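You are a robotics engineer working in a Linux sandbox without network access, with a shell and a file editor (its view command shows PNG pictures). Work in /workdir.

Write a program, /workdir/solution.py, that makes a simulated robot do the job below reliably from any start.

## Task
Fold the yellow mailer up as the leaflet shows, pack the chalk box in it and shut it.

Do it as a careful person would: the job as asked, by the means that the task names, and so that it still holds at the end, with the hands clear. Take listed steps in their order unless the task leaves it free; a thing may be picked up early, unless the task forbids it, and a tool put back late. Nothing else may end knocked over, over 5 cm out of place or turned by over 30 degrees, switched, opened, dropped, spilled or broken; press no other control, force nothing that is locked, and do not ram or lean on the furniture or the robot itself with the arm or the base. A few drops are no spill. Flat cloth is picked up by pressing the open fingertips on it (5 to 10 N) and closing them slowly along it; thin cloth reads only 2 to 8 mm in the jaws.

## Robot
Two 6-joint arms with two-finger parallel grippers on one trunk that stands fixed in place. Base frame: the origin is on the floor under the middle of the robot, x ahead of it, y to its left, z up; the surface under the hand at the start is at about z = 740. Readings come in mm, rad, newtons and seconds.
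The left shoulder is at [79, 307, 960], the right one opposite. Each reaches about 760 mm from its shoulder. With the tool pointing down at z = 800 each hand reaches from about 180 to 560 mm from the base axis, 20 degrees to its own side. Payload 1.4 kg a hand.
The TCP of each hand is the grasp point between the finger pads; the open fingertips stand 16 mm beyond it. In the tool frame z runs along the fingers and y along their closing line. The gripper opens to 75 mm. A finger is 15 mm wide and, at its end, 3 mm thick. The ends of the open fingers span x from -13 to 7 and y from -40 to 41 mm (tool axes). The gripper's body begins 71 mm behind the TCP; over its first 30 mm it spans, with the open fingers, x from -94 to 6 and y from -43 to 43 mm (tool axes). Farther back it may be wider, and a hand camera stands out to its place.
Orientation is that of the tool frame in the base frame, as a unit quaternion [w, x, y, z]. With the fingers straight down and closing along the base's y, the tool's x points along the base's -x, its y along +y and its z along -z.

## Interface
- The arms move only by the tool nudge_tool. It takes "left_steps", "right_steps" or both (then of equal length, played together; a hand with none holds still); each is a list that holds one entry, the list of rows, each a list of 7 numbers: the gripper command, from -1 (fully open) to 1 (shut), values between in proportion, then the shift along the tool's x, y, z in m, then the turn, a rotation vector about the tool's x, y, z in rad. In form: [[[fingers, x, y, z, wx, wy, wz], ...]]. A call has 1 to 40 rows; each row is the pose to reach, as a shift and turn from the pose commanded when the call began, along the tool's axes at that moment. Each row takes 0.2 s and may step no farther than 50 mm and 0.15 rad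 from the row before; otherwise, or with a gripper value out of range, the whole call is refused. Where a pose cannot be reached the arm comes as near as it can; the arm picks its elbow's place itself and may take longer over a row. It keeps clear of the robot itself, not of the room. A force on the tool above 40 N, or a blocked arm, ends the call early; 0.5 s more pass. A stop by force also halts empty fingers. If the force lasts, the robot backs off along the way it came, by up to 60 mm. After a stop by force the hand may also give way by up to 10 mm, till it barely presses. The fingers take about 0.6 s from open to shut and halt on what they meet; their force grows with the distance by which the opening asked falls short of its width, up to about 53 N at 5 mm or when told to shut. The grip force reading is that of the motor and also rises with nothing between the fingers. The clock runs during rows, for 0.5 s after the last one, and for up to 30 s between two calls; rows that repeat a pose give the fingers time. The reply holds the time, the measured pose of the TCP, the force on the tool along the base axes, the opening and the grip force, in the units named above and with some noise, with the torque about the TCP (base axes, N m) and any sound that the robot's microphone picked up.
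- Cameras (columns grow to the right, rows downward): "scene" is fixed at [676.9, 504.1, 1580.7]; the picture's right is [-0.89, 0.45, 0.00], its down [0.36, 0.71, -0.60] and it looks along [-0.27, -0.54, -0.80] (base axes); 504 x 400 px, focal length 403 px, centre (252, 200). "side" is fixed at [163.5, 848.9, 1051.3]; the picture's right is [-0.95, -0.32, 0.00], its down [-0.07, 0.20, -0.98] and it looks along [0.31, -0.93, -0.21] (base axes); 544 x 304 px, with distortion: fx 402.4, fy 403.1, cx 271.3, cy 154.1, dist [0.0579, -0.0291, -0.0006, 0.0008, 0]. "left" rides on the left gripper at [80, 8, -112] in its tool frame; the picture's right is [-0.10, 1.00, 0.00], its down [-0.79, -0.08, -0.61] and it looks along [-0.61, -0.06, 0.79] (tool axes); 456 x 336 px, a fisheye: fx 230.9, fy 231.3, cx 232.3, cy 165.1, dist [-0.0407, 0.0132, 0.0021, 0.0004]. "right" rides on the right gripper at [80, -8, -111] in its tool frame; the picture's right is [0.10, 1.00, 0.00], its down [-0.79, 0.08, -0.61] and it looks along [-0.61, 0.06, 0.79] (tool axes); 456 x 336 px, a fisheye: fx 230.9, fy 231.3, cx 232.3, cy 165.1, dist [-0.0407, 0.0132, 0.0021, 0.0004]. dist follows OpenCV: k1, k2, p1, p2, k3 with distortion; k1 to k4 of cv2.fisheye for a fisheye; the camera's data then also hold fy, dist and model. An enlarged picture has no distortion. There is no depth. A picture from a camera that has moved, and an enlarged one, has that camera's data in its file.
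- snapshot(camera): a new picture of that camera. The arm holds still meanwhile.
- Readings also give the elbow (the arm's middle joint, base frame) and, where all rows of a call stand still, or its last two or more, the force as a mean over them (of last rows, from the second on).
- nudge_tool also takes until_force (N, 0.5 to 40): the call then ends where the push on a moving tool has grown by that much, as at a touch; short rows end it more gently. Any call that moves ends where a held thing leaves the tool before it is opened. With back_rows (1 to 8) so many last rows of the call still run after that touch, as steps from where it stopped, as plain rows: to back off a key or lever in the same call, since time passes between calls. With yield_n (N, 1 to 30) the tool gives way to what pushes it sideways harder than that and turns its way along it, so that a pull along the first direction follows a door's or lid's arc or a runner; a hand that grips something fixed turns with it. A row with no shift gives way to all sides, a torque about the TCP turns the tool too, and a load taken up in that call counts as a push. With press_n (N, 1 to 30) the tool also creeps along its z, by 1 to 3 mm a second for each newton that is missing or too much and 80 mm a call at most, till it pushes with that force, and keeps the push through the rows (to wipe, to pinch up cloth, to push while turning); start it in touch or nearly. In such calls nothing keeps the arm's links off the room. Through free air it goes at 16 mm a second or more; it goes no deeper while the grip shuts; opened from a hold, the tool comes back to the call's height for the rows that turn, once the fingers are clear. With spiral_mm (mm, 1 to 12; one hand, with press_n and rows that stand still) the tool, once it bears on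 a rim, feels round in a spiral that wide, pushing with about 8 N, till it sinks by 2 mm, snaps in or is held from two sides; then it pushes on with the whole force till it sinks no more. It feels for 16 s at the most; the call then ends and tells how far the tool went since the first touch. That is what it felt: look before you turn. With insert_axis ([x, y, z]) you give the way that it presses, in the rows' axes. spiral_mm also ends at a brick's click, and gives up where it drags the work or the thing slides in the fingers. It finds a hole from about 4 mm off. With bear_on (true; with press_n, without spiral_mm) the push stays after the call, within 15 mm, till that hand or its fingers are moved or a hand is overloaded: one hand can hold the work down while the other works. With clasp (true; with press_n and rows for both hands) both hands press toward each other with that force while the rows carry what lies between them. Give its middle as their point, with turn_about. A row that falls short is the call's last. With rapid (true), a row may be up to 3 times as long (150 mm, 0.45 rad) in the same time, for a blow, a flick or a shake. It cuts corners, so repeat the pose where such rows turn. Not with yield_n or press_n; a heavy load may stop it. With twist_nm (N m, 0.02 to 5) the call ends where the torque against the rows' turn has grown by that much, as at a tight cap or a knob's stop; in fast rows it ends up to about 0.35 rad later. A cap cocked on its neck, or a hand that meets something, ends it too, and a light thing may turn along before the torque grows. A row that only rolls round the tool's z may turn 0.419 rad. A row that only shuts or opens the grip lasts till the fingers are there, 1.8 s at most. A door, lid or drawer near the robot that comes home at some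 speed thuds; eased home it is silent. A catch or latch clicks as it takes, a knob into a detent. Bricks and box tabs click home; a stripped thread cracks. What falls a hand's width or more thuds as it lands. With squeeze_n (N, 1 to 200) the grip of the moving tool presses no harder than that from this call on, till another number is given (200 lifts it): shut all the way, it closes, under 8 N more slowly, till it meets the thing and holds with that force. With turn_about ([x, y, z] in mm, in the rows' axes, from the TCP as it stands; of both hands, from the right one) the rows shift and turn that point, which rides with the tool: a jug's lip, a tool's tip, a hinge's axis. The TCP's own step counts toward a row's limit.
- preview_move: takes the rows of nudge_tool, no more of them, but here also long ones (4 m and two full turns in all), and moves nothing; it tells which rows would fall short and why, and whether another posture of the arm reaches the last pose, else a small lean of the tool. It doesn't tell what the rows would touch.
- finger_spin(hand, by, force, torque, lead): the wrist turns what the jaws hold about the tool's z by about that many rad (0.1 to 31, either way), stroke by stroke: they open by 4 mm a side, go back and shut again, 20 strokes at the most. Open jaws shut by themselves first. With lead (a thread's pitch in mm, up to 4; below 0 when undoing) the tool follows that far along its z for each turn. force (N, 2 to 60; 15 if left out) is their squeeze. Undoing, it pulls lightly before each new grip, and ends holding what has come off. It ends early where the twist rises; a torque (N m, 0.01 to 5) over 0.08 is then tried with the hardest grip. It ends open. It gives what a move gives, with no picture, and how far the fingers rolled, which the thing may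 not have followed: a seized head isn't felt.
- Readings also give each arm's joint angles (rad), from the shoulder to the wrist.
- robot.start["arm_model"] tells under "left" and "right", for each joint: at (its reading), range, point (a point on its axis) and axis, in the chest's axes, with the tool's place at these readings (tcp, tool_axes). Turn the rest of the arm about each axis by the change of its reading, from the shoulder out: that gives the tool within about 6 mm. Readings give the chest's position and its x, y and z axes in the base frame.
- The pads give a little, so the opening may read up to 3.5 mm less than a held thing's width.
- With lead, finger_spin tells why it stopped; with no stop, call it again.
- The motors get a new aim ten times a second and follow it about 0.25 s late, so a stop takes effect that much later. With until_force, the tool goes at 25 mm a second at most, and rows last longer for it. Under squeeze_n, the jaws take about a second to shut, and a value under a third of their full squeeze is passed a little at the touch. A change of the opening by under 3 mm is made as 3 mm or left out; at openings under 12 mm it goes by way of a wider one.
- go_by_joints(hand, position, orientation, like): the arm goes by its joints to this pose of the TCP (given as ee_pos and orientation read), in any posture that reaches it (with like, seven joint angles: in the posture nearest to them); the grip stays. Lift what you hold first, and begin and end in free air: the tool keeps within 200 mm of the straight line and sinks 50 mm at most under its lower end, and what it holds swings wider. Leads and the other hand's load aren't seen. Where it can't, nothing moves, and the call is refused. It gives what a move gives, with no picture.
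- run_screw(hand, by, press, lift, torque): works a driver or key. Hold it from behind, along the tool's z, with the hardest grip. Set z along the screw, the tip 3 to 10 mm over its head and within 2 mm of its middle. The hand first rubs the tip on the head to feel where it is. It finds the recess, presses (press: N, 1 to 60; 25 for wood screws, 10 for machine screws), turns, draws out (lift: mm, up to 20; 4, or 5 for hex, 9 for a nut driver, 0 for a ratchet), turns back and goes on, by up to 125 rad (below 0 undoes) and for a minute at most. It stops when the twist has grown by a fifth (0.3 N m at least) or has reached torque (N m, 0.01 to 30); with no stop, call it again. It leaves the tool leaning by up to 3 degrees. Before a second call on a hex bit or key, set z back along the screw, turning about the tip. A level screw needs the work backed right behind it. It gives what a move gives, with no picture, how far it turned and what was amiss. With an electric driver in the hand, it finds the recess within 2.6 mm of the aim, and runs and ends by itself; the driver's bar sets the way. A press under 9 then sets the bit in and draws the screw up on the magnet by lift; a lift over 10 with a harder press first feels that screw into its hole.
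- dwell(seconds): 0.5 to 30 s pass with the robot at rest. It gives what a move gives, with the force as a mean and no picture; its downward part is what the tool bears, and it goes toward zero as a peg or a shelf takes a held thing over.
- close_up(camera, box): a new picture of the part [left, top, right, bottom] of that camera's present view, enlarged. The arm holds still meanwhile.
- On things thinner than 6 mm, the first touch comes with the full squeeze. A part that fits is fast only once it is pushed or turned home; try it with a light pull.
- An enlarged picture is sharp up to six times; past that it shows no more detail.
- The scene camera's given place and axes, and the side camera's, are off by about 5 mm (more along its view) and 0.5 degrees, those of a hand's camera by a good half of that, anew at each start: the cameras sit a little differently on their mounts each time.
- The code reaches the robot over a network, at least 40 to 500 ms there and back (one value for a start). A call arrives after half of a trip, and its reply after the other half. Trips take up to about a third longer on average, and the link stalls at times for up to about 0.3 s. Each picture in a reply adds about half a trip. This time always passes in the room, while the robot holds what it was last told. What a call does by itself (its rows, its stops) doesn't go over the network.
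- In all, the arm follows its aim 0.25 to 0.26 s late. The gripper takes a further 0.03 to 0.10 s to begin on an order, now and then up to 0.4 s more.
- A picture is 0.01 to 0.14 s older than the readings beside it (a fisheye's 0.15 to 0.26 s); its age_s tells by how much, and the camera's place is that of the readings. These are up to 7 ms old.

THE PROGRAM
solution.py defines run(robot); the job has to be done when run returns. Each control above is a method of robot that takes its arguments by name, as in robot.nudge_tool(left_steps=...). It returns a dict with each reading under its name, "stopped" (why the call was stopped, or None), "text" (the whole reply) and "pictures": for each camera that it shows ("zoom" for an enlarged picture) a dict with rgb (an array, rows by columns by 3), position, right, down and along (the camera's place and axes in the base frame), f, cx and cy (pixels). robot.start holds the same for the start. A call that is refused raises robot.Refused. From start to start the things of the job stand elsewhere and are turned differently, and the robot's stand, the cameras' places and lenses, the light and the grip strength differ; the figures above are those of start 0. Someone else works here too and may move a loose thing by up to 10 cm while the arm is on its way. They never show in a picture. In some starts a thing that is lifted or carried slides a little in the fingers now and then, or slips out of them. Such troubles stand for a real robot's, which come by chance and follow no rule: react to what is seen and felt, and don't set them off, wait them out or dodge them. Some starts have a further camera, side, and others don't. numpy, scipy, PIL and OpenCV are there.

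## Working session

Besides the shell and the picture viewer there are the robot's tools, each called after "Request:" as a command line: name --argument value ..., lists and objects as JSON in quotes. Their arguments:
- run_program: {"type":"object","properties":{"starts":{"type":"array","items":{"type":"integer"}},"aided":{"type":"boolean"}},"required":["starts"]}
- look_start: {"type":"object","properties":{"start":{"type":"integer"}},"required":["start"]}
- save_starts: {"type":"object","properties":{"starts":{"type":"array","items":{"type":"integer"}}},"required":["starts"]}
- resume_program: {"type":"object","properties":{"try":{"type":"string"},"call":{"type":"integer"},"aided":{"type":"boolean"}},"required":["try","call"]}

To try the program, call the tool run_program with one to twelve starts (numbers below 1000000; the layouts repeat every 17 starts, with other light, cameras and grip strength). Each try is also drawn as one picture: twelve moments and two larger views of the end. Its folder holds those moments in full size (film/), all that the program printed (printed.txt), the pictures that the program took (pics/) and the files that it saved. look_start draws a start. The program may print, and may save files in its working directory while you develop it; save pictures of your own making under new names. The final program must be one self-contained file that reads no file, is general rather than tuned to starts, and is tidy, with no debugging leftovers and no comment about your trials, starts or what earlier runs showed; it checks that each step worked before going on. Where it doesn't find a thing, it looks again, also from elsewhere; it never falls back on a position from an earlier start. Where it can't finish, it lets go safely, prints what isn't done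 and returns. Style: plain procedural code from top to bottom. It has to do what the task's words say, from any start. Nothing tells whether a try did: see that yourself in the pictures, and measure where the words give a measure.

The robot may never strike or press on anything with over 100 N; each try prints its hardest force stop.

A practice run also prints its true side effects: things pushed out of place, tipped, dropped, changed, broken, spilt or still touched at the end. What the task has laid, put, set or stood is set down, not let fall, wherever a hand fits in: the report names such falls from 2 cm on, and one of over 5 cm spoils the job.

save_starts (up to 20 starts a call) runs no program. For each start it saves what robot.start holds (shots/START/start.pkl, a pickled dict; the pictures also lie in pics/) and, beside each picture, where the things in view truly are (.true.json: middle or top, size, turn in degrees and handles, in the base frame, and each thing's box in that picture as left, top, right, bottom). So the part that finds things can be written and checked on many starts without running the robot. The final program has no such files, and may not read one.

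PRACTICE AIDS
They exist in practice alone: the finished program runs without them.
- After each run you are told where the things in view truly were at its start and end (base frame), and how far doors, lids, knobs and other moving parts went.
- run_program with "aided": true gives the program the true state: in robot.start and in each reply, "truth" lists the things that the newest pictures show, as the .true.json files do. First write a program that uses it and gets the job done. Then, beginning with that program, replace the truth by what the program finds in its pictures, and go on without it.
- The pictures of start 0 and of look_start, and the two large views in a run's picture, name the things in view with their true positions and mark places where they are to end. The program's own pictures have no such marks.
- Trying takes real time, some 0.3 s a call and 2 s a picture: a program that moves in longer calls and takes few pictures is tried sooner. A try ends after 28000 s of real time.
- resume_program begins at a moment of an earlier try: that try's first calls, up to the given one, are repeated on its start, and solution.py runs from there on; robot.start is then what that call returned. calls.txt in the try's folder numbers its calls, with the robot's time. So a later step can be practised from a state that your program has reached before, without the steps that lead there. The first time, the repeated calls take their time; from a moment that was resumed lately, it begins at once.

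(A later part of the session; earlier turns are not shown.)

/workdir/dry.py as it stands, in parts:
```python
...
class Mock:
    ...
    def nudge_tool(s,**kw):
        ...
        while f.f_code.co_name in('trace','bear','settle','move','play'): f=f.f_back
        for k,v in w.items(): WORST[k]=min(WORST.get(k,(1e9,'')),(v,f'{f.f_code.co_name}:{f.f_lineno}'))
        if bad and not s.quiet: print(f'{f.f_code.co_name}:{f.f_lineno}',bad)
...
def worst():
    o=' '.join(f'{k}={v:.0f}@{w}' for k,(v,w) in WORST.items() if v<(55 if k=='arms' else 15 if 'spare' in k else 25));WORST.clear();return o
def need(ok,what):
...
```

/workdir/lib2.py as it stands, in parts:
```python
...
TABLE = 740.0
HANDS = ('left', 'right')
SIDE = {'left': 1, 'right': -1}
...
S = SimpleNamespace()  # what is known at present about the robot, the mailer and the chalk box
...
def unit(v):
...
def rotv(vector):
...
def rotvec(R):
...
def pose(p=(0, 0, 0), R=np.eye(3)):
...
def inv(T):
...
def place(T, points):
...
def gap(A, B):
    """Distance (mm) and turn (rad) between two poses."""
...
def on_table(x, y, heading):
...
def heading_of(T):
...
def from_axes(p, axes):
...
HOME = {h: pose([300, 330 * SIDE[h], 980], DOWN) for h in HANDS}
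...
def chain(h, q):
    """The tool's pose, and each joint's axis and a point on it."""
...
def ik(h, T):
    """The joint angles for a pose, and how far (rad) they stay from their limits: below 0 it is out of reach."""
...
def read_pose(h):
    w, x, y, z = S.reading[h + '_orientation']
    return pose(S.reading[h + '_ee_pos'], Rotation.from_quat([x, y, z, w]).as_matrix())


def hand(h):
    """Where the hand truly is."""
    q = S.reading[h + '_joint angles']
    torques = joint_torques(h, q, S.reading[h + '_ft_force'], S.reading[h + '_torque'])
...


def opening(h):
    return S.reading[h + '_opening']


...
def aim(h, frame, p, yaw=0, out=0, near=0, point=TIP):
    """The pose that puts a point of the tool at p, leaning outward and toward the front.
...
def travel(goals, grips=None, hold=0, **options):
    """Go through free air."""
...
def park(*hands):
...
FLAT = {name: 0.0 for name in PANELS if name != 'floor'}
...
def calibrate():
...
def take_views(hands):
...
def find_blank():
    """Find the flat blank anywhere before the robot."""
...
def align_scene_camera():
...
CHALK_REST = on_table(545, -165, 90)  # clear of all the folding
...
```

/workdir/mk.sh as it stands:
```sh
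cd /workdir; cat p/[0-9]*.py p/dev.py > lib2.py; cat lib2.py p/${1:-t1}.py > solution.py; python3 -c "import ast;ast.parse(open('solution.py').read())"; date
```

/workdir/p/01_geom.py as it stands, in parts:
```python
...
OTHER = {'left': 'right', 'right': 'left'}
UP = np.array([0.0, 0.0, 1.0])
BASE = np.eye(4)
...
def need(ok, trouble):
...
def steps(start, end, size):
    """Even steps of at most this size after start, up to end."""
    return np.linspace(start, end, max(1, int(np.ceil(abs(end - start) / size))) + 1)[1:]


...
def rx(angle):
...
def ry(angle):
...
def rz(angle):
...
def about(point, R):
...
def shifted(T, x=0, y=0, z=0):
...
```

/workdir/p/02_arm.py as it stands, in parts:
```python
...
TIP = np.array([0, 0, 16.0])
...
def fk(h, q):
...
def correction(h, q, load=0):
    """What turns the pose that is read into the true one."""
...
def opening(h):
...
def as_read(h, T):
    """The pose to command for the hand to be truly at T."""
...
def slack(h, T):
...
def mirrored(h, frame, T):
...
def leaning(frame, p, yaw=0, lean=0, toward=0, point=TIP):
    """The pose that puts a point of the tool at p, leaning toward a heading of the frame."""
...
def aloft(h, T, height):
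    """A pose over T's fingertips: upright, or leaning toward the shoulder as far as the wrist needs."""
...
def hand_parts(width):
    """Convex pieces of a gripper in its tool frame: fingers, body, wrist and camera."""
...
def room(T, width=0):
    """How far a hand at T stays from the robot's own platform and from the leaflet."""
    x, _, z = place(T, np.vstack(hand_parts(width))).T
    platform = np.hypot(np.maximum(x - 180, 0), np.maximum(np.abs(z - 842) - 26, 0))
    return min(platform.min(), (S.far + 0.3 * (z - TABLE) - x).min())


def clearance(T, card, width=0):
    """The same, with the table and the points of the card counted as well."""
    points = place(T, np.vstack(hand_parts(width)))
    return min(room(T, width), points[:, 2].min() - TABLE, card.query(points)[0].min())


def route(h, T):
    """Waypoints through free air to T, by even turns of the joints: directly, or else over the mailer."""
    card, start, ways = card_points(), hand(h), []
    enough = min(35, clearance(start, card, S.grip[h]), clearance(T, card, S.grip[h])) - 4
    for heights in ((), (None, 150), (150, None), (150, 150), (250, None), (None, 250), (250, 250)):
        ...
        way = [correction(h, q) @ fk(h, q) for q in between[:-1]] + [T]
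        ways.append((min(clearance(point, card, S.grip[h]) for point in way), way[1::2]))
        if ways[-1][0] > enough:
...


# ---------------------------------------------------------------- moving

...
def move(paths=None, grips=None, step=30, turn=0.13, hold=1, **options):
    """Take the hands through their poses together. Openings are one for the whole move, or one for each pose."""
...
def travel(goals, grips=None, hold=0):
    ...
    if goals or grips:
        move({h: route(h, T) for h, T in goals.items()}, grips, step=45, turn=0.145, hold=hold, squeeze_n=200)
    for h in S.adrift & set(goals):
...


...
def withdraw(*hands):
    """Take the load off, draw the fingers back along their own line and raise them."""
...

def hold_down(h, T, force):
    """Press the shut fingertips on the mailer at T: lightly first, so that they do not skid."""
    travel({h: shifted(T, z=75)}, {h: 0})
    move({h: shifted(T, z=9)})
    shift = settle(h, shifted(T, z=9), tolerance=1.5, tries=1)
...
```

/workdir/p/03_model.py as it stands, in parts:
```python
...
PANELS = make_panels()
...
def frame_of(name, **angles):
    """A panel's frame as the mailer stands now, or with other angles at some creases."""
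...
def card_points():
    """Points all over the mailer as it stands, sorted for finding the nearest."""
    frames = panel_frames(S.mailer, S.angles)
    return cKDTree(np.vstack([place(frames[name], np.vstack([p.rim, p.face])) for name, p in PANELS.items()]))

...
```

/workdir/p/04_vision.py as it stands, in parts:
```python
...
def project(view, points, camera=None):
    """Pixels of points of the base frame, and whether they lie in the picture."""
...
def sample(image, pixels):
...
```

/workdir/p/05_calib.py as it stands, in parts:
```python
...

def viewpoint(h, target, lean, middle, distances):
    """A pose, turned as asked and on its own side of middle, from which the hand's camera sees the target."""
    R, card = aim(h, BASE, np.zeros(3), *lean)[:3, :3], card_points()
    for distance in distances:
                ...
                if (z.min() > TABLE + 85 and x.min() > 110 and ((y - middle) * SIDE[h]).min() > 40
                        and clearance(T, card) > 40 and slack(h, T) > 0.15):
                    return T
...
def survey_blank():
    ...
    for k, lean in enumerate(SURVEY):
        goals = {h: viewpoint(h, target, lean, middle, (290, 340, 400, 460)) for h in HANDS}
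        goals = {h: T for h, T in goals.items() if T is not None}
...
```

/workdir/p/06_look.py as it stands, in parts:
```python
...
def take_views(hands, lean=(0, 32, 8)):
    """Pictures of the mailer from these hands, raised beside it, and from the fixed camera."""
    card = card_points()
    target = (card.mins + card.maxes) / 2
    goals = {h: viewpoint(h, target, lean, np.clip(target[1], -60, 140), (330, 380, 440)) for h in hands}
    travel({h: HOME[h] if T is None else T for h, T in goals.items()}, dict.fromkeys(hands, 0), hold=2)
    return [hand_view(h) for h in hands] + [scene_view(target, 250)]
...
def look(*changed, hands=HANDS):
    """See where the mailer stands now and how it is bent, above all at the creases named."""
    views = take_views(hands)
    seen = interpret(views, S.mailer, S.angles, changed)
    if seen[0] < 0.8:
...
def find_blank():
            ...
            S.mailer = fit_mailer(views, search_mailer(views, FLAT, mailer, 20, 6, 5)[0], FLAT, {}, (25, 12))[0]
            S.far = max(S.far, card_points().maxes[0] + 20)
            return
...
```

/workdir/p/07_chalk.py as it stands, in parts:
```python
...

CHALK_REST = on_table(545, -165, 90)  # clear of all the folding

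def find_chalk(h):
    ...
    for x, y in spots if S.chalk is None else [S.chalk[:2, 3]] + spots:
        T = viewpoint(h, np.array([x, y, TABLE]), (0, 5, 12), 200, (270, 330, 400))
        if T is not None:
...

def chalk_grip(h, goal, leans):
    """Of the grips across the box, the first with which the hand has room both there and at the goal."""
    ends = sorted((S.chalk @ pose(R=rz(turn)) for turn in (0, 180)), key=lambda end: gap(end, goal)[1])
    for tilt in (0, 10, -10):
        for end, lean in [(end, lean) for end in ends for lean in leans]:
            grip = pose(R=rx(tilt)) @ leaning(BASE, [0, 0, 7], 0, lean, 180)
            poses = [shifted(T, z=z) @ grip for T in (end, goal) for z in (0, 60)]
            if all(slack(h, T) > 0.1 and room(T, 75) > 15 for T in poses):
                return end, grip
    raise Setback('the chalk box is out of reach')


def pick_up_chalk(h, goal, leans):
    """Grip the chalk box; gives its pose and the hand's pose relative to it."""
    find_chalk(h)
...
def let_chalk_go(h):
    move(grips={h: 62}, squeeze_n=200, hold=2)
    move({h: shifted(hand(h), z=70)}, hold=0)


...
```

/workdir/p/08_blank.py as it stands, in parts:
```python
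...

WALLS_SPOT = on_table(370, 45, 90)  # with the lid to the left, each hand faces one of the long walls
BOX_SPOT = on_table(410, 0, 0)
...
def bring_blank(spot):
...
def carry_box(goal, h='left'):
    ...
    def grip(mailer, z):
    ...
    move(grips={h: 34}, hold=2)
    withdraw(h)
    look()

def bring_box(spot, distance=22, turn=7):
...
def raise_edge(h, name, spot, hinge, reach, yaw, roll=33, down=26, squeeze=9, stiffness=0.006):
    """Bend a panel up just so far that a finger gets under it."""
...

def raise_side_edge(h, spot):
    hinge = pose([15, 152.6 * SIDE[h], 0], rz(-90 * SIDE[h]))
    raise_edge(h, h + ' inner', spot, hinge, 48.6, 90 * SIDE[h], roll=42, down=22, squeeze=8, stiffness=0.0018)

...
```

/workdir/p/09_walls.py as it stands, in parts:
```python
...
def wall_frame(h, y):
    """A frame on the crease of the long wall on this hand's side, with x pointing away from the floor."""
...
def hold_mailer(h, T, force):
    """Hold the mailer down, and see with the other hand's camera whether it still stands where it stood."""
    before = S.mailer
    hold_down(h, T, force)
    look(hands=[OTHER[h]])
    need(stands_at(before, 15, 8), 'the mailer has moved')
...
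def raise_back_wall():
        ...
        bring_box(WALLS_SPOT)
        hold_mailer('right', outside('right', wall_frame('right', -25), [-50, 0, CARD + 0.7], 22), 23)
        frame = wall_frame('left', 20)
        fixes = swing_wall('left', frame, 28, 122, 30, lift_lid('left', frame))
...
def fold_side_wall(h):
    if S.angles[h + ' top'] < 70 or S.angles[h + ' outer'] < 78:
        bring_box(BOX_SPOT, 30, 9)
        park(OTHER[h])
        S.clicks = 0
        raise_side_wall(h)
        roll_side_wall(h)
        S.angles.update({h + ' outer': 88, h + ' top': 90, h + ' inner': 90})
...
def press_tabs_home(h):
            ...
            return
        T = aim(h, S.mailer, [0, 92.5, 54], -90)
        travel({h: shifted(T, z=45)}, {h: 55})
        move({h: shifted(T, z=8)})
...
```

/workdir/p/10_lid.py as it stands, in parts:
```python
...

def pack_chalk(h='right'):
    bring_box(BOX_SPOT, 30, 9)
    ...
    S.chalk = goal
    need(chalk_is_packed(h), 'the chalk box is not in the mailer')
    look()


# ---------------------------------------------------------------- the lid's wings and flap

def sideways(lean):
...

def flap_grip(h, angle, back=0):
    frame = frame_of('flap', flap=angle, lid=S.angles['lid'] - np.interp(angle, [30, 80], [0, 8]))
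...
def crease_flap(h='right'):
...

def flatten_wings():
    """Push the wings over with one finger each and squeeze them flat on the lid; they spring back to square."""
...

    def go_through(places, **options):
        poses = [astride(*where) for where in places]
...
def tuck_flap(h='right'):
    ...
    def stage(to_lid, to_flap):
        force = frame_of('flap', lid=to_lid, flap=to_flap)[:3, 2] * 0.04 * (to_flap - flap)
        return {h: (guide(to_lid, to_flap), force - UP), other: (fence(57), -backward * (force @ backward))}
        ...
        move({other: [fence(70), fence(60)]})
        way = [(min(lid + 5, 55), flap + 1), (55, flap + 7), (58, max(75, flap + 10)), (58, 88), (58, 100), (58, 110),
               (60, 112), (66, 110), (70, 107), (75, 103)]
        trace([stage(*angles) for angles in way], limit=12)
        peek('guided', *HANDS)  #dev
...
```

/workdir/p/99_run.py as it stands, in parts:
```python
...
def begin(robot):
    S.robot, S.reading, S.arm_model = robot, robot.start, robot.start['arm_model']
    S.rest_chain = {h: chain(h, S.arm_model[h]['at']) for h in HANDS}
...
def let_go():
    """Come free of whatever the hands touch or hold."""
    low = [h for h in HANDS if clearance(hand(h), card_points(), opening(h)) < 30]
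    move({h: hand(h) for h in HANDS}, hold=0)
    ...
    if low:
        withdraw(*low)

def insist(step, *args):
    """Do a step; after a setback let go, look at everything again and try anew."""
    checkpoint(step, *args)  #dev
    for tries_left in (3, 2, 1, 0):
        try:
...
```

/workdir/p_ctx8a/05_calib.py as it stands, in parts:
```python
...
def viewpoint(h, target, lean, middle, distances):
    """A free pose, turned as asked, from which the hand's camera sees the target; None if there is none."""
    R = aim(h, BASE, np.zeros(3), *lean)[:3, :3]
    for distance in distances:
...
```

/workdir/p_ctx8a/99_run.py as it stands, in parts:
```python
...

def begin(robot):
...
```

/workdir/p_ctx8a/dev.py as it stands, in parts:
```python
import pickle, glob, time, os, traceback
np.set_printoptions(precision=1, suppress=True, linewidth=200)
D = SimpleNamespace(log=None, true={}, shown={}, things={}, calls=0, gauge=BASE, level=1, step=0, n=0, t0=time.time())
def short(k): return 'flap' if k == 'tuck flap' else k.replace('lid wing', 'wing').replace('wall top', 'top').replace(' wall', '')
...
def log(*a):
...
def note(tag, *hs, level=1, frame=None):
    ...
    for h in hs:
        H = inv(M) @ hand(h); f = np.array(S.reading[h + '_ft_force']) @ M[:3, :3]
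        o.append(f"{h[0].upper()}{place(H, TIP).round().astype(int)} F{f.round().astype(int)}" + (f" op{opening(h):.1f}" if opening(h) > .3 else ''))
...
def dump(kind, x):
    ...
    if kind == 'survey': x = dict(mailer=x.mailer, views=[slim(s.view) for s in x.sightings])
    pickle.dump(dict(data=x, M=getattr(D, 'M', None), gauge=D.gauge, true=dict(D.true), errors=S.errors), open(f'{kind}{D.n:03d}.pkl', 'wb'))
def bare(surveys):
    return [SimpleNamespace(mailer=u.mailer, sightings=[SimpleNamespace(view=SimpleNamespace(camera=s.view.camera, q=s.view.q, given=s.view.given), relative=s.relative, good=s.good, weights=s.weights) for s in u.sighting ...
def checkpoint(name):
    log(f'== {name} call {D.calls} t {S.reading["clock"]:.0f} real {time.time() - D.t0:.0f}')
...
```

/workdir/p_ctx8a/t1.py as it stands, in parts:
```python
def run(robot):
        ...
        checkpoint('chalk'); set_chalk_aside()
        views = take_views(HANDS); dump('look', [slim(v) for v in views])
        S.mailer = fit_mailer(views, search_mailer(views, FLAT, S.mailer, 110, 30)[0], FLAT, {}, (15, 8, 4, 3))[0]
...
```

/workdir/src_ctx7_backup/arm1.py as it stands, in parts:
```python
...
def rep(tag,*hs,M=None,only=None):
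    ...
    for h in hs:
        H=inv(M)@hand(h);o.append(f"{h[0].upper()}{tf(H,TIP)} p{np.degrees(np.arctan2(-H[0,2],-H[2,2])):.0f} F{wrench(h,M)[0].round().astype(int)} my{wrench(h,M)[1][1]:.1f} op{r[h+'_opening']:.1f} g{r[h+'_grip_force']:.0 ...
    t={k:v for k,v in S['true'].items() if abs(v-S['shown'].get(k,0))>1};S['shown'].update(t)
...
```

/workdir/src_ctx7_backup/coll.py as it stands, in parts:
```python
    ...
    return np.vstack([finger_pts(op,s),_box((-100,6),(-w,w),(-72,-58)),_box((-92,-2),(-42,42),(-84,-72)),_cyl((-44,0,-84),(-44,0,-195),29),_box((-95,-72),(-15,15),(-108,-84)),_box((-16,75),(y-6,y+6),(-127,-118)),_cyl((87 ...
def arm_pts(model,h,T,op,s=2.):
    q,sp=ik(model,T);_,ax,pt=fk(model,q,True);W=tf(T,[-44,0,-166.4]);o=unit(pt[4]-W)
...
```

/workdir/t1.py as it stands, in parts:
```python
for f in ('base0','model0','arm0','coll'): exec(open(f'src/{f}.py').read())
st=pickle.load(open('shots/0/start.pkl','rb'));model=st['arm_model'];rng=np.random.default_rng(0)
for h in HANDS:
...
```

```bash
cd /workdir && cat >> p/99_run.py <<'E'
def get_bearings():
    S.angles = dict(FLAT)
    find_blank()
    calibrate()
    align_scene_camera()
    S.first_spot = on_table(max(310, S.mailer[0, 3] - 30), 45, 4)
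    set_gauge()  #dev


def prepare_blank():
    """Bring the blank before the robot, and learn the arms' errors there as well."""
    S.angles = dict(FLAT)
    bring_blank(S.first_spot)
    calibrate()
    set_gauge()  #dev


def run(robot):
    begin(robot)
    try:
        insist(get_bearings)
        insist(set_chalk_aside)
        insist(prepare_blank)
        for h in HANDS:
            insist(raise_side_edge, h)
        insist(raise_front_edge)
        insist(raise_flap_edge)
        insist(fold_front_wall)
        insist(raise_back_wall)
        insist(fold_back_wall)
        for h in HANDS:
            insist(fold_ears, h)
        for h in HANDS:
            insist(fold_side_wall, h)
            insist(press_tabs_home, h)
        insist(pack_chalk)
        insist(crease_wings)
        insist(crease_flap)
        insist(flatten_wings)
        insist(lower_lid)
        insist(tuck_flap)
        print('The chalk box is packed and the mailer is shut.')
    except Setback as trouble:
        print('The job is not done:', trouble)
    with suppress(Setback, robot.Refused):
        park(*HANDS)
E
python3 - <<'E'
f='/workdir/p/08_blank.py';s=open(f).read()
s=s.replace("def raise_side_edge(h, spot):","def raise_side_edge(h):").replace("raise_edge(h, h + ' inner', spot, hinge, 48.6, 90 * SIDE[h], roll=42, down=22, squeeze=8, stiffness=0.0018)","raise_edge(h, h + ' inner', S.first_spot, hinge, 48.6, 90 * SIDE[h], roll=42, down=22, squeeze=8, stiffness=0.0018)")
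open(f,'w').write(s)
f='/workdir/p/99_run.py';s=open(f).read()
s=s.replace("    checkpoint(step, *args)  #dev\n","    if not checkpoint(step, *args):  #dev\n        return  #dev\n")
open(f,'w').write(s)
f='/workdir/p/dev.py';s=open(f).read()
a=s.index('def checkpoint(');s=s[:a]+'''def checkpoint(step, *args):
    """Says whether to do this step."""
    name = ' '.join([step.__name__, *args])
    if D.skip_to:
        if name != D.skip_to: return False
        D.skip_to = None
    log(f'== {name} call {D.calls} t {S.reading["clock"]:.0f} real {time.time() - D.t0:.0f}')
    if D.log:
        s = {k: v for k, v in vars(S).items() if k not in ('robot', 'reading', 'surveys', 'scene')}
        if hasattr(S, 'scene'): s['scene'] = SimpleNamespace(camera='scene', lens={**S.scene.lens, 'rgb': S.scene.lens['rgb'][..., :1] * 0}, pose=S.scene.pose, card=S.scene.card.astype('i1'))
        s['surveys'] = bare(S.surveys); s['reading'] = {k: v for k, v in S.reading.items() if k not in ('pictures', 'truth')}
        pickle.dump((name, s, {k: v for k, v in vars(D).items() if k not in ('log', 't0', 'level', 'skip_to', 'stop_at', 'lean')}), gzip.open(f'cp{D.calls:04d}_{name.replace(" ", "_")}.pkl', 'wb', 1))
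    if name == D.stop_at: raise StopIteration
    return True
def set_gauge():
    if hasattr(D, 'M'): D.gauge = S.mailer @ inv(D.M); note(f'gauge {S.mailer[:2, 3] - D.M[:2, 3]} {heading_of(D.gauge):.1f}')
def compare(mailer, angles):
    if not hasattr(D, 'M'): return ''
    E = inv(D.gauge @ D.M) @ mailer
    bad = {k: (round(angles[k]), round(v)) for k, v in D.true.items() if abs(angles[k] - v) > 3}
    return f"err{E[:2, 3]} {heading_of(E):.1f} " + ' '.join(f'{abbr(k)}:{a}/{b}' for k, (a, b) in bad.items())
def checked(views, changed, seen):
    dump('look', dict(views=[slim(v) for v in views], changed=changed, mailer=S.mailer, angles=dict(S.angles), seen=seen))
    q, mailer, angles = seen
    t = '' if D.true else ' '.join(f'{abbr(k)}={v:.0f}' for k, v in angles.items() if abs(v - D.seen.get(k, 0)) > 2.5 or k in changed and len(changed) < 5); D.seen = dict(angles)
    note(f'look{D.n} q{q:.2f} M{mailer[:2, 3].round().astype(int)} {heading_of(mailer):.0f} {t}' + compare(mailer, angles))
    if D.lean and D.true:
        M = D.gauge @ D.M
        return 1, (mailer if gap(M, mailer)[0] < 4 and gap(M, mailer)[1] < .03 else M), {k: D.true.get(k, 0) for k in angles}
    return seen
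run_job, begin_job = run, begin
def dev_run(robot, level=1, stop_at=None, lean=False):
    global begin
    D.log, D.level, D.stop_at, D.lean = open('log.txt', 'w'), level, stop_at, lean
    r = robot.start
    if r['clock'] == 0: absorb(r)
    else:
        for f in sorted(glob.glob('/workdir/runs/*/cp*_*.pkl'), key=os.path.getmtime)[::-1]:
            name, s, d = pickle.load(gzip.open(f, 'rb'))
            if abs(d.get('clock', 0) - r['clock']) < .25 and ('left_ee_pos' not in r or np.linalg.norm(np.subtract(s['reading']['left_ee_pos'], r['left_ee_pos'])) < 3):
                vars(S).update(s); vars(D).update(d); D.skip_to = name; log('resumed', f); break
        else: raise RuntimeError('no checkpoint')
        def begin(robot): S.robot = robot
    try: run_job(Spy(robot)); log(f'END t {D.clock:.0f} real {time.time() - D.t0:.0f}')
    except StopIteration: print('stopped at', stop_at)
    except Exception: log(traceback.format_exc()); print('crashed')
'''
s=s.replace("import pickle, glob,","import gzip, pickle, glob,").replace("step=0, n=0,","n=0, skip_to=None, stop_at=None, lean=False, seen={},")
s=s.replace("open(f'{kind}{D.n:03d}.pkl', 'wb'))","gzip.open(f'{kind}{D.n:03d}.pkl', 'wb', 1))")
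s=s.replace("errors=S.errors), gzip","errors=S.errors, clock=S.reading['clock']), gzip")
open(f,'w').write(s)
E
echo "def run(robot): dev_run(robot, 1, None, True)" > p/t1.py
cat > dry2.py <<'E'
exec(open('lib2.py').read())
import sys
tf=place
src=open('src/coll.py').read();exec(src[:src.index('def arm_pts')])
st=pickle.load(open('shots/0/start.pkl','rb'))
GP={}
def cloud(h,T,op):
    k=(h,int(op/8))
    if k not in GP: GP[k]=gripper_pts(h,op,5)[::2]
    q,sp=ik(h,T);_,ax,pt=chain(h,q);W=place(T,[-44,0,-166.4]);o=unit(pt[4]-W)
    return np.vstack([place(T,GP[k]),_cyl(W+o*20,W+o*80,31,14),_cyl(pt[3]-ax[3]*35,pt[3]+ax[3]*35,32,14),_cyl(pt[3],W+o*50,25,14),_cyl(pt[2],pt[3],34,20)]),sp
def plat(A,X): return np.hypot(np.maximum(A[:,0]-X,0),np.maximum(np.abs(A[:,2]-842)-24,0))[np.abs(A[:,1])<440].min(initial=99)
WORST={};LOAD=[False];STAGE=['']
class Mock:
    Refused=KeyError
    def __init__(s): s.T={h:HOME[h].copy() for h in HANDS};s.op={h:75. for h in HANDS};s.t=0;s.n=0;s.A={};s.start={**st,**s.read0()}
    def read0(s):
        S.arm_model=st['arm_model'];S.rest_chain={h:chain(h,S.arm_model[h]['at']) for h in HANDS};return s.read()
    def read(s):
        r=dict(clock=round(s.t,1),stopped=None)
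        for h in HANDS:
            q=Rotation.from_matrix(s.T[h][:3,:3]).as_quat()
            r.update({h+'_ee_pos':s.T[h][:3,3],h+'_orientation':q[[3,0,1,2]],h+'_joint angles':ik(h,s.T[h])[0],h+'_ft_force':np.zeros(3),h+'_torque':np.zeros(3),h+'_opening':max(FLOOR[0],s.op[h]),h+'_grip_force':0})
        return r
    def nudge_tool(s,**kw):
        T0={h:s.T[h].copy() for h in HANDS};R={h:kw[h+'_steps'][0] for h in HANDS if h+'_steps' in kw};n=len(list(R.values())[0]);w={}
        def low(k,v): w[k]=min(w.get(k,1e9),v)
        f=sys._getframe(2);names=[]
        while f.f_code.co_name in('trace','settle','move','play','travel','park','withdraw','take_views','look','go_through','hold_down'): names.append(f.f_code.co_name);f=f.f_back
        card=card_points() if 'travel' in names else None
        for h in R:
            P=[np.zeros(7)]+[np.array(x) for x in R[h]]
            for a,b in zip(P,P[1:]): assert np.linalg.norm(a[1:4]-b[1:4])<=.05 and np.linalg.norm(rotvec(rotv(a[4:]).T@rotv(b[4:])))<=.15
        for i in range(n):
            for h in R: x=R[h][i];s.T[h]=T0[h]@pose(np.array(x[1:4])*1000,rotv(x[4:]));s.op[h]=(1-x[0])*37.5
            if i%2 and i<n-1: continue
            for h in R:
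                A,sp=cloud(h,s.T[h],s.op[h]);s.A[h]=A;low(h[0]+':spare',sp*100)
                low(h[0]+':body',plat(A,155) if LOAD[0] else plat(A,180))
                if not LOAD[0]:
                    low(h[0]+':far',(S.far-A[:,0]+(A[:,2]-TABLE)*.3).min());low(h[0]+':ball',np.linalg.norm(A-[487,387,773],axis=1).min()-33)
                    if PARKED[0]: low(h[0]+':chalk',np.linalg.norm(np.maximum(np.abs(A-[545,-165,752])-[26,50,12],0),axis=1).min())
                    if card is not None: low(h[0]+':card',card.query(A)[0].min())
            if len(s.A)==2: low('arms',cKDTree(s.A['left']).query(s.A['right'],distance_upper_bound=80)[0].min())
        s.t+=n*.2+.7;s.n+=1
        for k,v in w.items(): WORST[k]=min(WORST.get(k,(1e9,'')),(v,f'{f.f_code.co_name}:{f.f_lineno}'+('T' if card is not None else '')))
        return s.read()
    def dwell(s,seconds): s.t+=seconds;return s.read()
FLOOR=[1.5];PARKED=[False];UNLOADED={}
_loaded,_hand=loaded,hand
def loaded(h,T,*a,**k):
    L=_loaded(h,T,*a,**k) if LOAD[0] else T
    UNLOADED[h]=(L,T);return L
def hand(h):
    T=_hand(h)
    return UNLOADED[h][1] if h in UNLOADED and gap(T,UNLOADED[h][0])[0]<.5 else T
def hand_view(h): return None
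def scene_view(*a): return None
def look(*changed,hands=HANDS): take_views(hands)
def chalk_in(v): return S.chalk
def chalk_is_packed(h,_f=chalk_is_packed):
    travel({h: aim(h, S.mailer, [-30, 0, 130], 0, 10, 15)}, {h: 75}, hold=2);return gap(S.chalk,S.mailer)[0]<20
def worst():
    o=' '.join(f'{k}={v:.0f}@{w}' for k,(v,w) in WORST.items() if v<(45 if k=='arms' else 10 if 'spare' in k else 18));WORST.clear();return o
def fresh(M,load=False,**ang):
    global USUAL_ERRORS
    USUAL_ERRORS=np.zeros(24);LOAD[0]=load;S.errors=dict.fromkeys(HANDS,USUAL_ERRORS);m=Mock();begin_job(m);S.mailer=M;S.angles.update(ang);return m
def do(f,*a,floor=1.5):
    FLOOR[0]=floor;t=S.robot.t;n=S.robot.n
    try: f(*a);e=''
    except Setback as x: e='SETBACK '+str(x)
    print(f'{f.__name__} {a if a and isinstance(a[0],str) else ""} {S.robot.t-t:.0f}s {S.robot.n-n}c',worst(),e)
E
cat > d4.py <<'E'
exec(open('dry2.py').read())
for load in (False,True):
    print('LOAD',load);fresh(on_table(310,45,4),load);S.first_spot=S.mailer;S.chalk=CHALK_REST;PARKED[0]=True
    for h in HANDS: do(raise_side_edge,h,floor=62)
    do(raise_front_edge,floor=62);do(raise_flap_edge,floor=62);do(fold_front_wall);do(raise_back_wall);do(fold_back_wall)
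    for h in HANDS: do(fold_ears,h)
    for h in HANDS: do(fold_side_wall,h)
    do(press_tabs_home,'left');PARKED[0]=False
    do(pack_chalk,floor=52)
    for f in (crease_wings,crease_flap,flatten_wings,lower_lid,tuck_flap): do(f)
    print(S.robot.t)
E
sh mk.sh && time python3 d4.py
```

```text
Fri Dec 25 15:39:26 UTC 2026
LOAD False
raise_side_edge ('left',) 23s 13c  
raise_side_edge ('right',) 25s 14c  
raise_front_edge  50s 26c  
raise_flap_edge  25s 14c  
fold_front_wall  56s 31c arms=21@swing_wall:1207 r:chalk=14@get_behind:1230 
raise_back_wall  46s 28c l:ball=4@lift_lid:1257 
fold_back_wall  54s 28c l:card=6@get_behind:1228T 
fold_ears ('left',) 88s 39c r:card=1@hold_mailer:1194T arms=21@carry_box:1092T 
fold_ears ('right',) 67s 31c l:card=1@hold_mailer:1194T arms=43@fold_ear:1314 r:chalk=13@fold_ear:1313 
fold_side_wall ('left',) 43s 23c l:ball=2@raise_side_wall:1355 
fold_side_wall ('right',) 43s 23c  
press_tabs_home ('left',) 25s 10c l:card=1@press_tabs_home:1414T 
pack_chalk  7s 3c r:card=1@find_chalk:966T SETBACK the chalk box is out of reach
crease_wings  33s 10c l:card=1@crease_wings:1489T r:card=1@crease_wings:1489T 
crease_flap  8s 4c r:card=16@crease_flap:1507T SETBACK the right hand cannot reach its place
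flatten_wings  18s 7c r:card=2@flatten_wings:1537T 
lower_lid  26s 6c r:card=17@lower_lid:1565T 
tuck_flap  49s 19c l:far=0@tuck_flap:1599 
686.1000000000006
LOAD True
raise_side_edge ('left',) 24s 13c  
raise_side_edge ('right',) 26s 14c  
raise_front_edge  54s 26c  
raise_flap_edge  26s 14c  
fold_front_wall  59s 31c arms=24@hold_mailer:1194T 
raise_back_wall  49s 28c  
fold_back_wall  56s 28c  
fold_ears ('left',) 91s 39c arms=21@carry_box:1092T 
fold_ears ('right',) 70s 31c  
fold_side_wall ('left',) 53s 23c  
fold_side_wall ('right',) 53s 23c  
press_tabs_home ('left',) 31s 10c  
pack_chalk  7s 3c  SETBACK the chalk box is out of reach
crease_wings  33s 10c  
crease_flap  27s 9c arms=38@crease_flap:1518T r:spare=-3@crease_flap:1511 r:body=12@crease_flap:1511 
flatten_wings  21s 7c  
lower_lid  27s 6c  
tuck_flap  53s 19c  
760.0000000000003
real	1m4.593s
user	1m4.090s
sys	0m0.396s
```

```bash
cd /workdir && python3 - <<'E'
f='p/02_arm.py';s=open(f).read()
s=s.replace('''    x, _, z = place(T, np.vstack(hand_parts(width))).T
    platform = np.hypot(np.maximum(x - 180, 0), np.maximum(np.abs(z - 842) - 26, 0))
    return min(platform.min(), (S.far + 0.3 * (z - TABLE) - x).min())


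def clearance(T, card, width=0):
    """The same, with the table and the points of the card counted as well."""
    points = place(T, np.vstack(hand_parts(width)))
    return min(room(T, width), points[:, 2].min() - TABLE, card.query(points)[0].min())
''','''    x, y, z = place(T, np.vstack(hand_parts(width))).T
    platform = np.hypot(np.maximum(x - 180, 0), np.maximum(np.abs(z - 842) - 26, 0))
    return min(platform.min(), np.maximum(S.far + 0.3 * (z - TABLE) - x, -90 - y).min())


def obstacles(*standing):
    """Points all over the mailer and round the hands that stand still."""
    grown = [place(hand(h), part + 25 * unit(part - part.mean(0))) for h in standing for part in hand_parts(opening(h))]
    return cKDTree(np.vstack([card_points(), *grown]))


def clearance(T, things, width=0):
    """How far a hand at T stays from the table, these things and the rest of the room."""
    points = place(T, np.vstack(hand_parts(width)))
    return min(room(T, width), points[:, 2].min() - TABLE, things.query(points)[0].min())
''')
s=s.replace('''def route(h, T):''','def route(h, T, things):').replace("card, start, ways = card_points(), hand(h), []","start, ways = hand(h), []")
s=s.replace("clearance(start, card,","clearance(start, things,").replace("clearance(T, card,","clearance(T, things,").replace("clearance(point, card,","clearance(point, things,")
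s=s.replace('''        move({h: route(h, T) for h, T in goals.items()}, grips, step=45, turn=0.145, hold=hold, squeeze_n=200)''','''        things = obstacles(*set(HANDS) - set(goals))
        move({h: route(h, T, things) for h, T in goals.items()}, grips, step=45, turn=0.145, hold=hold, squeeze_n=200)''')
open(f,'w').write(s)
f='p/03_model.py';s=open(f).read()
s=s.replace('''    """Points all over the mailer as it stands, sorted for finding the nearest."""
''','').replace("return cKDTree(np.vstack([place(frames[name], np.vstack([p.rim, p.face])) for name, p in PANELS.items()]))","return np.vstack([place(frames[name], np.vstack([panel.rim, panel.face])) for name, panel in PANELS.items()])")
open(f,'w').write(s)
f='p/05_calib.py';s=open(f).read()
s=s.replace("def viewpoint(h, target, lean, middle, distances):","def viewpoint(h, target, lean, middle, distances, things):").replace("R, card = aim(h, BASE, np.zeros(3), *lean)[:3, :3], card_points()","R = aim(h, BASE, np.zeros(3), *lean)[:3, :3]").replace("clearance(T, card) > 40","clearance(T, things) > 40")
s=s.replace("(290, 340, 400, 460))","(290, 340, 400, 460), obstacles())")
open(f,'w').write(s)
f='p/06_look.py';s=open(f).read()
s=s.replace('''    card = card_points()
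    target = (card.mins + card.maxes) / 2
    goals = {h: viewpoint(h, target, lean, np.clip(target[1], -60, 140), (330, 380, 440)) for h in hands}
''','''    card, things = card_points(), obstacles(*set(HANDS) - set(hands))
    target = (card.min(0) + card.max(0)) / 2
    goals = {h: viewpoint(h, target, lean, np.clip(target[1], -60, 140), (330, 380, 440), things) for h in hands}
''').replace("card_points().maxes[0] + 20","card_points()[:, 0].max() + 20")
open(f,'w').write(s)
f='p/07_chalk.py';s=open(f).read()
s=s.replace("on_table(545, -165, 90)","on_table(550, -180, 90)").replace("200, (270, 330, 400))","200, (270, 330, 400), obstacles(OTHER[h]))")
a=s.index('def chalk_grip');b=s.index('def pick_up_chalk')
s=s[:a]+'''def chalk_grip(h, goal, leans):
    """Of the grips across the box, the first with which the hand has room both there and at the goal."""
    def merit(choice):
        poses = [shifted(T, z=z) @ choice[1] for T in (choice[0], goal) for z in (0, 60)]
        return min(15, *(room(T, 75) for T in poses), *(15 + 500 * (slack(h, T) - 0.1) for T in poses))

    ends = sorted((S.chalk @ pose(R=rz(turn)) for turn in (0, 180)), key=lambda end: gap(end, goal)[1])
    best = max([(end, pose(R=rx(tilt)) @ leaning(BASE, [0, 0, 7], 0, lean, 180))
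                for tilt in (0, 10, -10) for end in ends for lean in leans], key=merit)
    need(merit(best) > -10, 'the chalk box is out of reach')
    return best


'''+s[b:]
open(f,'w').write(s)
f='p/09_walls.py';s=open(f).read()
s=s.replace("    before = S.mailer\n    hold_down","    before = S.mailer\n    park(OTHER[h])\n    hold_down")
open(f,'w').write(s)
f='p/99_run.py';s=open(f).read()
s=s.replace("card_points(), opening(h)","obstacles(), opening(h)")
open(f,'w').write(s)
f='dry2.py';s=open(f).read()
s=s.replace("card=card_points() if","card=cKDTree(card_points()) if")
s=s.replace("np.linalg.norm(A-[487,387,773],axis=1).min()-33","min(np.linalg.norm(A-b,axis=1).min() for b in ([490,440,773],[537,387,773]))-33").replace("[545,-165,752]","[550,-180,752]")
s=s.replace("if card is not None: low(h[0]+':card',card.query(A)[0].min())","""if card is not None:
                        d,j=card.query(A);k=d.argmin();low(h[0]+':card',d[k]);s.info=getattr(s,'info',{})
                        if d[k]==w[h[0]+':card']: s.info[h[0]+':card']=f"{names[-1]} {i+1}/{n} {NAMES[j[k]]} tool{place(inv(s.T[h]),A[k]).round().astype(int).tolist()}\"""")
s=s.replace("+('T' if card is not None else '')))","+(' '+s.info[k] if 'card' in k else 'T' if card is not None else '')))")
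s=s.replace("WORST={};","NAMES=[n for n,p in PANELS.items() for _ in range(len(p.rim)+len(p.face))];WORST={};")
open(f,'w').write(s)
E
sed -i 's/for load in (False,True)/for load in (False,)/' d4.py; sh mk.sh && python3 d4.py; cat > d5.py <<'E'
exec(open('dry2.py').read())
for x in (400,420,440):
  fresh(on_table(x,0,0),True,front=88,back=88,lid=8,flap=18)
  for tilt in (-25,-40,-55,25):
    o=[]
    for a in (18,50,80,98):
        fr=frame_of('flap',flap=a,lid=8-np.interp(a,[30,80],[0,8]));T=mirrored('right',fr,pose([238,0,.8],sideways(0)@ry(tilt))@pose(-TIP))
        L=_loaded('right',T,-min(9,(a-18)/4)*UP,place(frame_of('flap'),[217.6,0,0]));o+=[f"{slack('right',T):.2f}/{slack('right',L):.2f} {room(T):.0f}"]
    print(x,tilt,o)
E
python3 d5.py
```

```text
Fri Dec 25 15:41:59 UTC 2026
LOAD False
raise_side_edge ('left',) 23s 13c  
raise_side_edge ('right',) 25s 14c  
raise_front_edge  50s 26c  
raise_flap_edge  25s 14c  
fold_front_wall  61s 32c arms=21@swing_wall:1215 
raise_back_wall  49s 29c l:ball=4@lift_lid:1264 
fold_back_wall  57s 29c l:card=6@get_behind:1236 travel 3/6 flap tool[-19, 0, 1] 
fold_ears ('left',) 91s 40c r:card=1@hold_mailer:1202 hold_down 6/6 flap tool[-92, 16, -78] arms=21@carry_box:1099T 
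fold_ears ('right',) 70s 32c r:chalk=11@fold_ear:1321 arms=43@fold_ear:1322 l:card=1@hold_mailer:1202 hold_down 6/6 flap tool[-92, -16, -78] 
fold_side_wall ('left',) 43s 23c l:ball=11@raise_side_wall:1363 
fold_side_wall ('right',) 43s 23c  
press_tabs_home ('left',) 25s 10c l:card=1@press_tabs_home:1422 travel 13/13 flap tool[-9, 41, -58] 
pack_chalk  28s 13c r:far=3@pick_up_chalk:1007 r:card=1@chalk_is_packed:64 travel 3/14 flap tool[-52, -42, -84] 
crease_wings  33s 10c l:card=1@crease_wings:1497 look 3/17 left wing tool[6, 0, 6] r:card=1@crease_wings:1497 look 3/17 right wing tool[6, 0, 6] 
crease_flap  8s 4c r:card=16@crease_flap:1515 travel 13/15 flap tool[6, -20, 16] SETBACK the right hand cannot reach its place
flatten_wings  18s 7c r:card=2@flatten_wings:1545 travel 5/15 flap tool[-44, -3, -58] 
lower_lid  26s 6c r:card=17@lower_lid:1573 travel 12/12 flap tool[6, 0, -19] 
tuck_flap  49s 19c l:far=0@tuck_flap:1607 
723.6000000000005
400 -25 ['1.02/1.02 206', '0.86/0.82 152', '0.38/0.59 61', '-0.27/-0.06 35']
400 -40 ['1.08/1.08 205', '0.71/0.66 150', '0.23/0.48 67', '-0.32/-0.07 48']
400 -55 ['0.88/0.88 180', '0.63/0.59 151', '0.14/0.40 84', '-0.32/-0.06 76']
400 25 ['-1.20/-1.20 191', '0.37/0.40 158', '0.17/0.34 81', '-0.50/-0.25 72']
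420 -25 ['1.00/1.00 186', '0.92/0.87 169', '0.40/0.62 73', '-0.22/-0.00 55']
420 -40 ['1.06/1.06 185', '0.77/0.73 166', '0.27/0.52 81', '-0.27/-0.02 68']
420 -55 ['0.87/0.87 160', '0.71/0.66 165', '0.19/0.45 101', '-0.26/0.00 96']
420 25 ['-1.28/-1.28 171', '0.39/0.41 170', '0.18/0.35 98', '-0.30/-0.27 92']
440 -25 ['0.97/0.97 166', '0.93/0.93 167', '0.43/0.65 88', '-0.17/0.05 75']
440 -40 ['1.04/1.04 165', '0.84/0.80 165', '0.31/0.56 98', '-0.21/0.04 88']
440 -55 ['0.85/0.85 140', '0.78/0.74 145', '0.24/0.49 119', '-0.20/0.06 116']
440 25 ['-1.38/-1.38 151', '0.39/0.40 167', '0.20/0.36 116', '-0.14/-0.10 112']
```

```bash
cd /workdir && python3 - <<'E'
f='p/02_arm.py';s=open(f).read()
a=s.index('def route(');b=s.index('# ---------------------------------------------------------------- moving')
s=s[:a]+'''def route(h, T, things):
    """Waypoints through free air to T, by even turns of the joints: directly, or else round about."""
    def detours(end):
        poses = [end @ pose([0, 0, -70]), shifted(end, z=90), aloft(h, end, 250)]
        return [[]] + [[q] for q, spare in (ik(h, as_read(h, P)) for P in poses) if spare > 0]

    start, ways = hand(h), []
    enough = min(35, clearance(start, things, S.grip[h]), clearance(T, things, S.grip[h])) - 4
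    for stations in sorted([first + last for first in detours(start) for last in detours(T)], key=len):
        joints = [ik(h, S.aim[h])[0], *stations, ik(h, as_read(h, T))[0]]
        between = [a + t * (b - a) for a, b in zip(joints, joints[1:])
                   for t in steps(0, 1, 1 / 3 / np.ceil(0.01 + 4 * np.abs(b - a).max()))]
        way = [correction(h, q) @ fk(h, q) for q in between[:-1]] + [T]
        ways.append((min(clearance(point, things, S.grip[h]) for point in way), way[2::3]))
        if ways[-1][0] > enough:
            break
    return max(ways, key=lambda way: way[0])[1]


'''+s[b:]
s=s.replace("max(1, int(np.ceil(abs(end - start) / size)))","XX")
s=s.replace('''    travel({h: shifted(T, z=75)}, {h: 0})
''','''    travel({h: shifted(T, z=9) @ pose([0, 0, -70])}, {h: 0})
''')
open(f,'w').write(s)
f='p/01_geom.py';s=open(f).read()
s=s.replace("max(1, int(np.ceil(abs(end - start) / size)))","max(1, int(np.ceil(abs(end - start) / size - 1e-6)))")
open(f,'w').write(s)
f='p/09_walls.py';s=open(f).read()
s=s.replace("T = aim(h, S.mailer, [0, 92.5, 54], -90)\n        travel({h: shifted(T, z=45)}, {h: 55})","T = aim(h, S.mailer, [0, 92.5, 54], -90, 0, 20)\n        travel({h: shifted(T, z=8) @ pose([0, 0, -40])}, {h: 0})")
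open(f,'w').write(s)
f='p/06_look.py';s=open(f).read()
s=s.replace("    views = take_views(hands)\n    seen","    S.views = views = take_views(hands)\n    seen")
open(f,'w').write(s)
f='p/10_lid.py';s=open(f).read()
a=s.index('def chalk_is_packed');b=s.index('def pack_chalk')
s=s[:a]+'''def chalk_is_packed():
    """Whether the last look showed enough green inside the walls."""
    inside = place(S.mailer, np.mgrid[-44:45:4, -76:77:4, 20:21].T[0])
    shares = [(sample(view.green, project(view, inside)[0]) > 0).mean() for view in S.views]
    note(f'green {np.round(100 * np.array(shares))}')  #dev
    return np.median(shares) > 0.1


'''+s[b:]
s=s.replace('''    bring_box(BOX_SPOT, 30, 9)
    park(OTHER[h])
    if chalk_is_packed(h):
        return
''','''    if chalk_is_packed():
        return
    bring_box(BOX_SPOT, 30, 9)
    park(OTHER[h])
''').replace('''    need(chalk_is_packed(h), 'the chalk box is not in the mailer')
    look()
''','''    look()
    need(chalk_is_packed(), 'the chalk box is not in the mailer')
''')
a=s.index('def flap_grip');b=s.index('def flatten_wings');open('p/crease_flap.txt','w').write(s[a:b]);s=s[:a]+s[b:]
s=s.replace('''        way = [(min(lid + 5, 55), flap + 1), (55, flap + 7), (58, max(75, flap + 10)), (58, 88), (58, 100), (58, 110),
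               (60, 112), (66, 110), (70, 107), (75, 103)]
''','''        way = [(lid + t * (55 - lid), flap + t * max(7, 57 - flap)) for t in (0.3, 0.65, 1)]
        way += [(58, 75), (58, 88), (58, 100), (58, 110), (60, 112), (66, 110), (70, 107), (75, 103)]
''').replace("0.04 * (to_flap - flap)","0.04 * max(0, to_flap - max(flap, 0.5 * to_flap - 6))")
s=s.replace("the lid's wings and flap","the lid's wings")
open(f,'w').write(s)
f='p/99_run.py';s=open(f).read()
s=s.replace("        insist(crease_flap)\n","")
open(f,'w').write(s)
f='p/dev.py';s=open(f).read()
s=s.replace("('robot', 'reading', 'surveys', 'scene')}","('robot', 'reading', 'surveys', 'scene', 'views')}\n        if step.__name__ == 'pack_chalk': s['views'] = [SimpleNamespace(lens=v.lens, pose=v.pose, green=v.green) for v in S.views]")
open(f,'w').write(s)
f='dry2.py';s=open(f).read()
a=s.index('def chalk_is_packed');b=s.index('def worst');s=s[:a]+"def chalk_is_packed(): return gap(S.chalk,S.mailer)[0]<20\n"+s[b:]
s=s.replace("if len(s.A)==2: low('arms',cKDTree(s.A['left']).query(s.A['right'],distance_upper_bound=80)[0].min())","""if len(s.A)==2:
                d,j=cKDTree(s.A['left']).query(s.A['right'],distance_upper_bound=80);k=d.argmin();low('arms',d[k]);s.info=getattr(s,'info',{})
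                if d[k]==w['arms']: s.info['arms']='' if d[k]>80 else f"{i+1}/{n} L{place(inv(s.T['left']),s.A['left'][j[k]]).round().astype(int).tolist()} R{place(inv(s.T['right']),s.A['right'][k]).round().astype(int).tolist()}\"""").replace("if 'card' in k else","if 'card' in k or k=='arms' else")
open(f,'w').write(s)
E
sed -i 's/crease_flap,//' d4.py; sh mk.sh && python3 d4.py
```

```text
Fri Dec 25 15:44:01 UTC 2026
LOAD FalseTraceback (most recent call last):
  File "/workdir/d4.py", line 4, in <module>
    for h in HANDS: do(raise_side_edge,h,floor=62)
                    ~~^^^^^^^^^^^^^^^^^^^^^^^^^^^^
  File "<string>", line 73, in do
  File "<string>", line 1176, in raise_side_edge
  File "<string>", line 1170, in raise_edge
  File "<string>", line 63, in look
  File "<string>", line 882, in take_views
  File "<string>", line 430, in travel
  File "<string>", line 377, in move
  File "<string>", line 387, in play
  File "<string>", line 50, in nudge_tool
KeyError: 'arms'
```

```bash
cd /workdir && sed -i "s/if d\[k\]==w\['arms'\]: s.info/if d[k]<=w['arms'] or 'arms' not in s.info: s.info/" dry2.py && python3 d4.py
```

```text
LOAD False
raise_side_edge ('left',) 23s 13c  
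raise_side_edge ('right',) 25s 14c  
raise_front_edge  51s 26c  
raise_flap_edge  26s 14c  
fold_front_wall  61s 32c arms=21@swing_wall:1219 2/2 L[-75, -43, -65] R[1, 43, -58] 
raise_back_wall  48s 29c l:ball=4@lift_lid:1268 
fold_back_wall  58s 29c  
fold_ears ('left',) 90s 40c arms=40@carry_box:1103 7/20 L[-100, -43, -58] R[6, 0, 16] 
fold_ears ('right',) 69s 32c r:chalk=11@fold_ear:1325 arms=43@fold_ear:1326 2/2 L[-2, -42, -84] R[97, -5, -109] 
fold_side_wall ('left',) 43s 23c l:ball=11@raise_side_wall:1367 
fold_side_wall ('right',) 43s 23c  
press_tabs_home ('left',) 29s 10c  
pack_chalk  24s 11c r:far=3@pick_up_chalk:1011 r:card=1@pack_chalk:1464 look 1/14 flap tool[-47, -42, -78] 
crease_wings  34s 10c  
flatten_wings  20s 7c  
lower_lid  26s 6c r:card=17@lower_lid:1548 travel 13/14 flap tool[6, 0, 16] 
tuck_flap  51s 20c l:far=0@tuck_flap:1582 
722.3000000000008
```

```bash
cd /workdir && python3 - <<'E'
f='p/07_chalk.py';s=open(f).read()
s=s.replace("    move({h: shifted(hand(h), z=70)}, hold=0)\n","    withdraw(h)\n")
open(f,'w').write(s)
f='p/08_blank.py';s=open(f).read()
s=s.replace("on_table(370, 45, 90)","on_table(364, 40, 90)")
open(f,'w').write(s)
f='p/09_walls.py';s=open(f).read()
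s=s.replace("wall_frame('right', -25)","wall_frame('right', -19)").replace("frame = wall_frame('left', 20)","frame = wall_frame('left', 26)")
open(f,'w').write(s)
E
sh mk.sh; cat > o6.py <<'E'
exec(open('lib2.py').read())
out=[]
for n in range(17):
    st=pickle.load(open(f'shots/{n}/start.pkl','rb'));o=None
    for cam in ('scene','left','side'):
        if cam not in st['pictures']: continue
        lens=st['pictures'][cam];v=SimpleNamespace(lens=lens,pose=from_axes(lens['position'],[lens['right'],lens['down'],lens['along']]))
        X,Y=np.mgrid[300:900:2,250:800:2];uv,ok=project(v,np.dstack([X,Y,X*0+773.]));im=sample(lens['rgb'].astype('f4'),uv)
        m=ok&(im[...,1]>im[...,0]*1.0)&(im[...,2]<.5*im[...,1])&(im[...,1]>50)
        if m.sum()>250: o=(round(X[m].mean()),round(Y[m].mean()));break
    out.append((n,o))
print(out)
E
python3 o6.py
```

```text
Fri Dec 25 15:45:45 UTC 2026
[(0, (539, 382)), (1, (502, 519)), (2, (561, 467)), (3, (494, 399)), (4, (541, 548)), (5, (702, 390)), (6, (576, 427)), (7, (617, 444)), (8, (481, 458)), (9, (473, 413)), (10, (489, 476)), (11, (539, 447)), (12, (455, 500)), (13, (541, 476)), (14, (606, 544)), (15, (570, 439)), (16, (502, 491))]
```

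```bash
cd /workdir && python3 - <<'E'
f='dry2.py';s=open(f).read()
s=s.replace("low(h[0]+':ball',min(np.linalg.norm(A-b,axis=1).min() for b in ([490,440,773],[537,387,773]))-33)","""dd=np.linalg.norm(A[:,None]-BALLS,axis=2)-33;low(h[0]+':ball',dd.min());s.info=getattr(s,'info',{})
                    if dd.min()==w[h[0]+':ball']: k,b=np.unravel_index(dd.argmin(),dd.shape);s.info[h[0]+':ball']=f"{BALLS[b][:2]} at{A[k].round()} tool{place(inv(s.T[h]),A[k]).round()}\"""").replace("if 'card' in k or","if 'card' in k or 'ball' in k or")
s=s.replace("WORST={};","BALLS=np.array([(539,382,773),(494,399,773),(473,413,773),(455,500,773),(481,458,773)]);WORST={};",1)
open(f,'w').write(s)
E
python3 d4.py | grep ball
```

```text
raise_back_wall  48s 29c l:ball=-2@lift_lid:1266 [455 500] at[433. 486. 789.] tool[ -95.   63. -151.] 
fold_side_wall ('left',) 43s 23c l:ball=4@raise_side_wall:1367 [494 399] at[505. 390. 808.] tool[-113.   51. -167.] 
```

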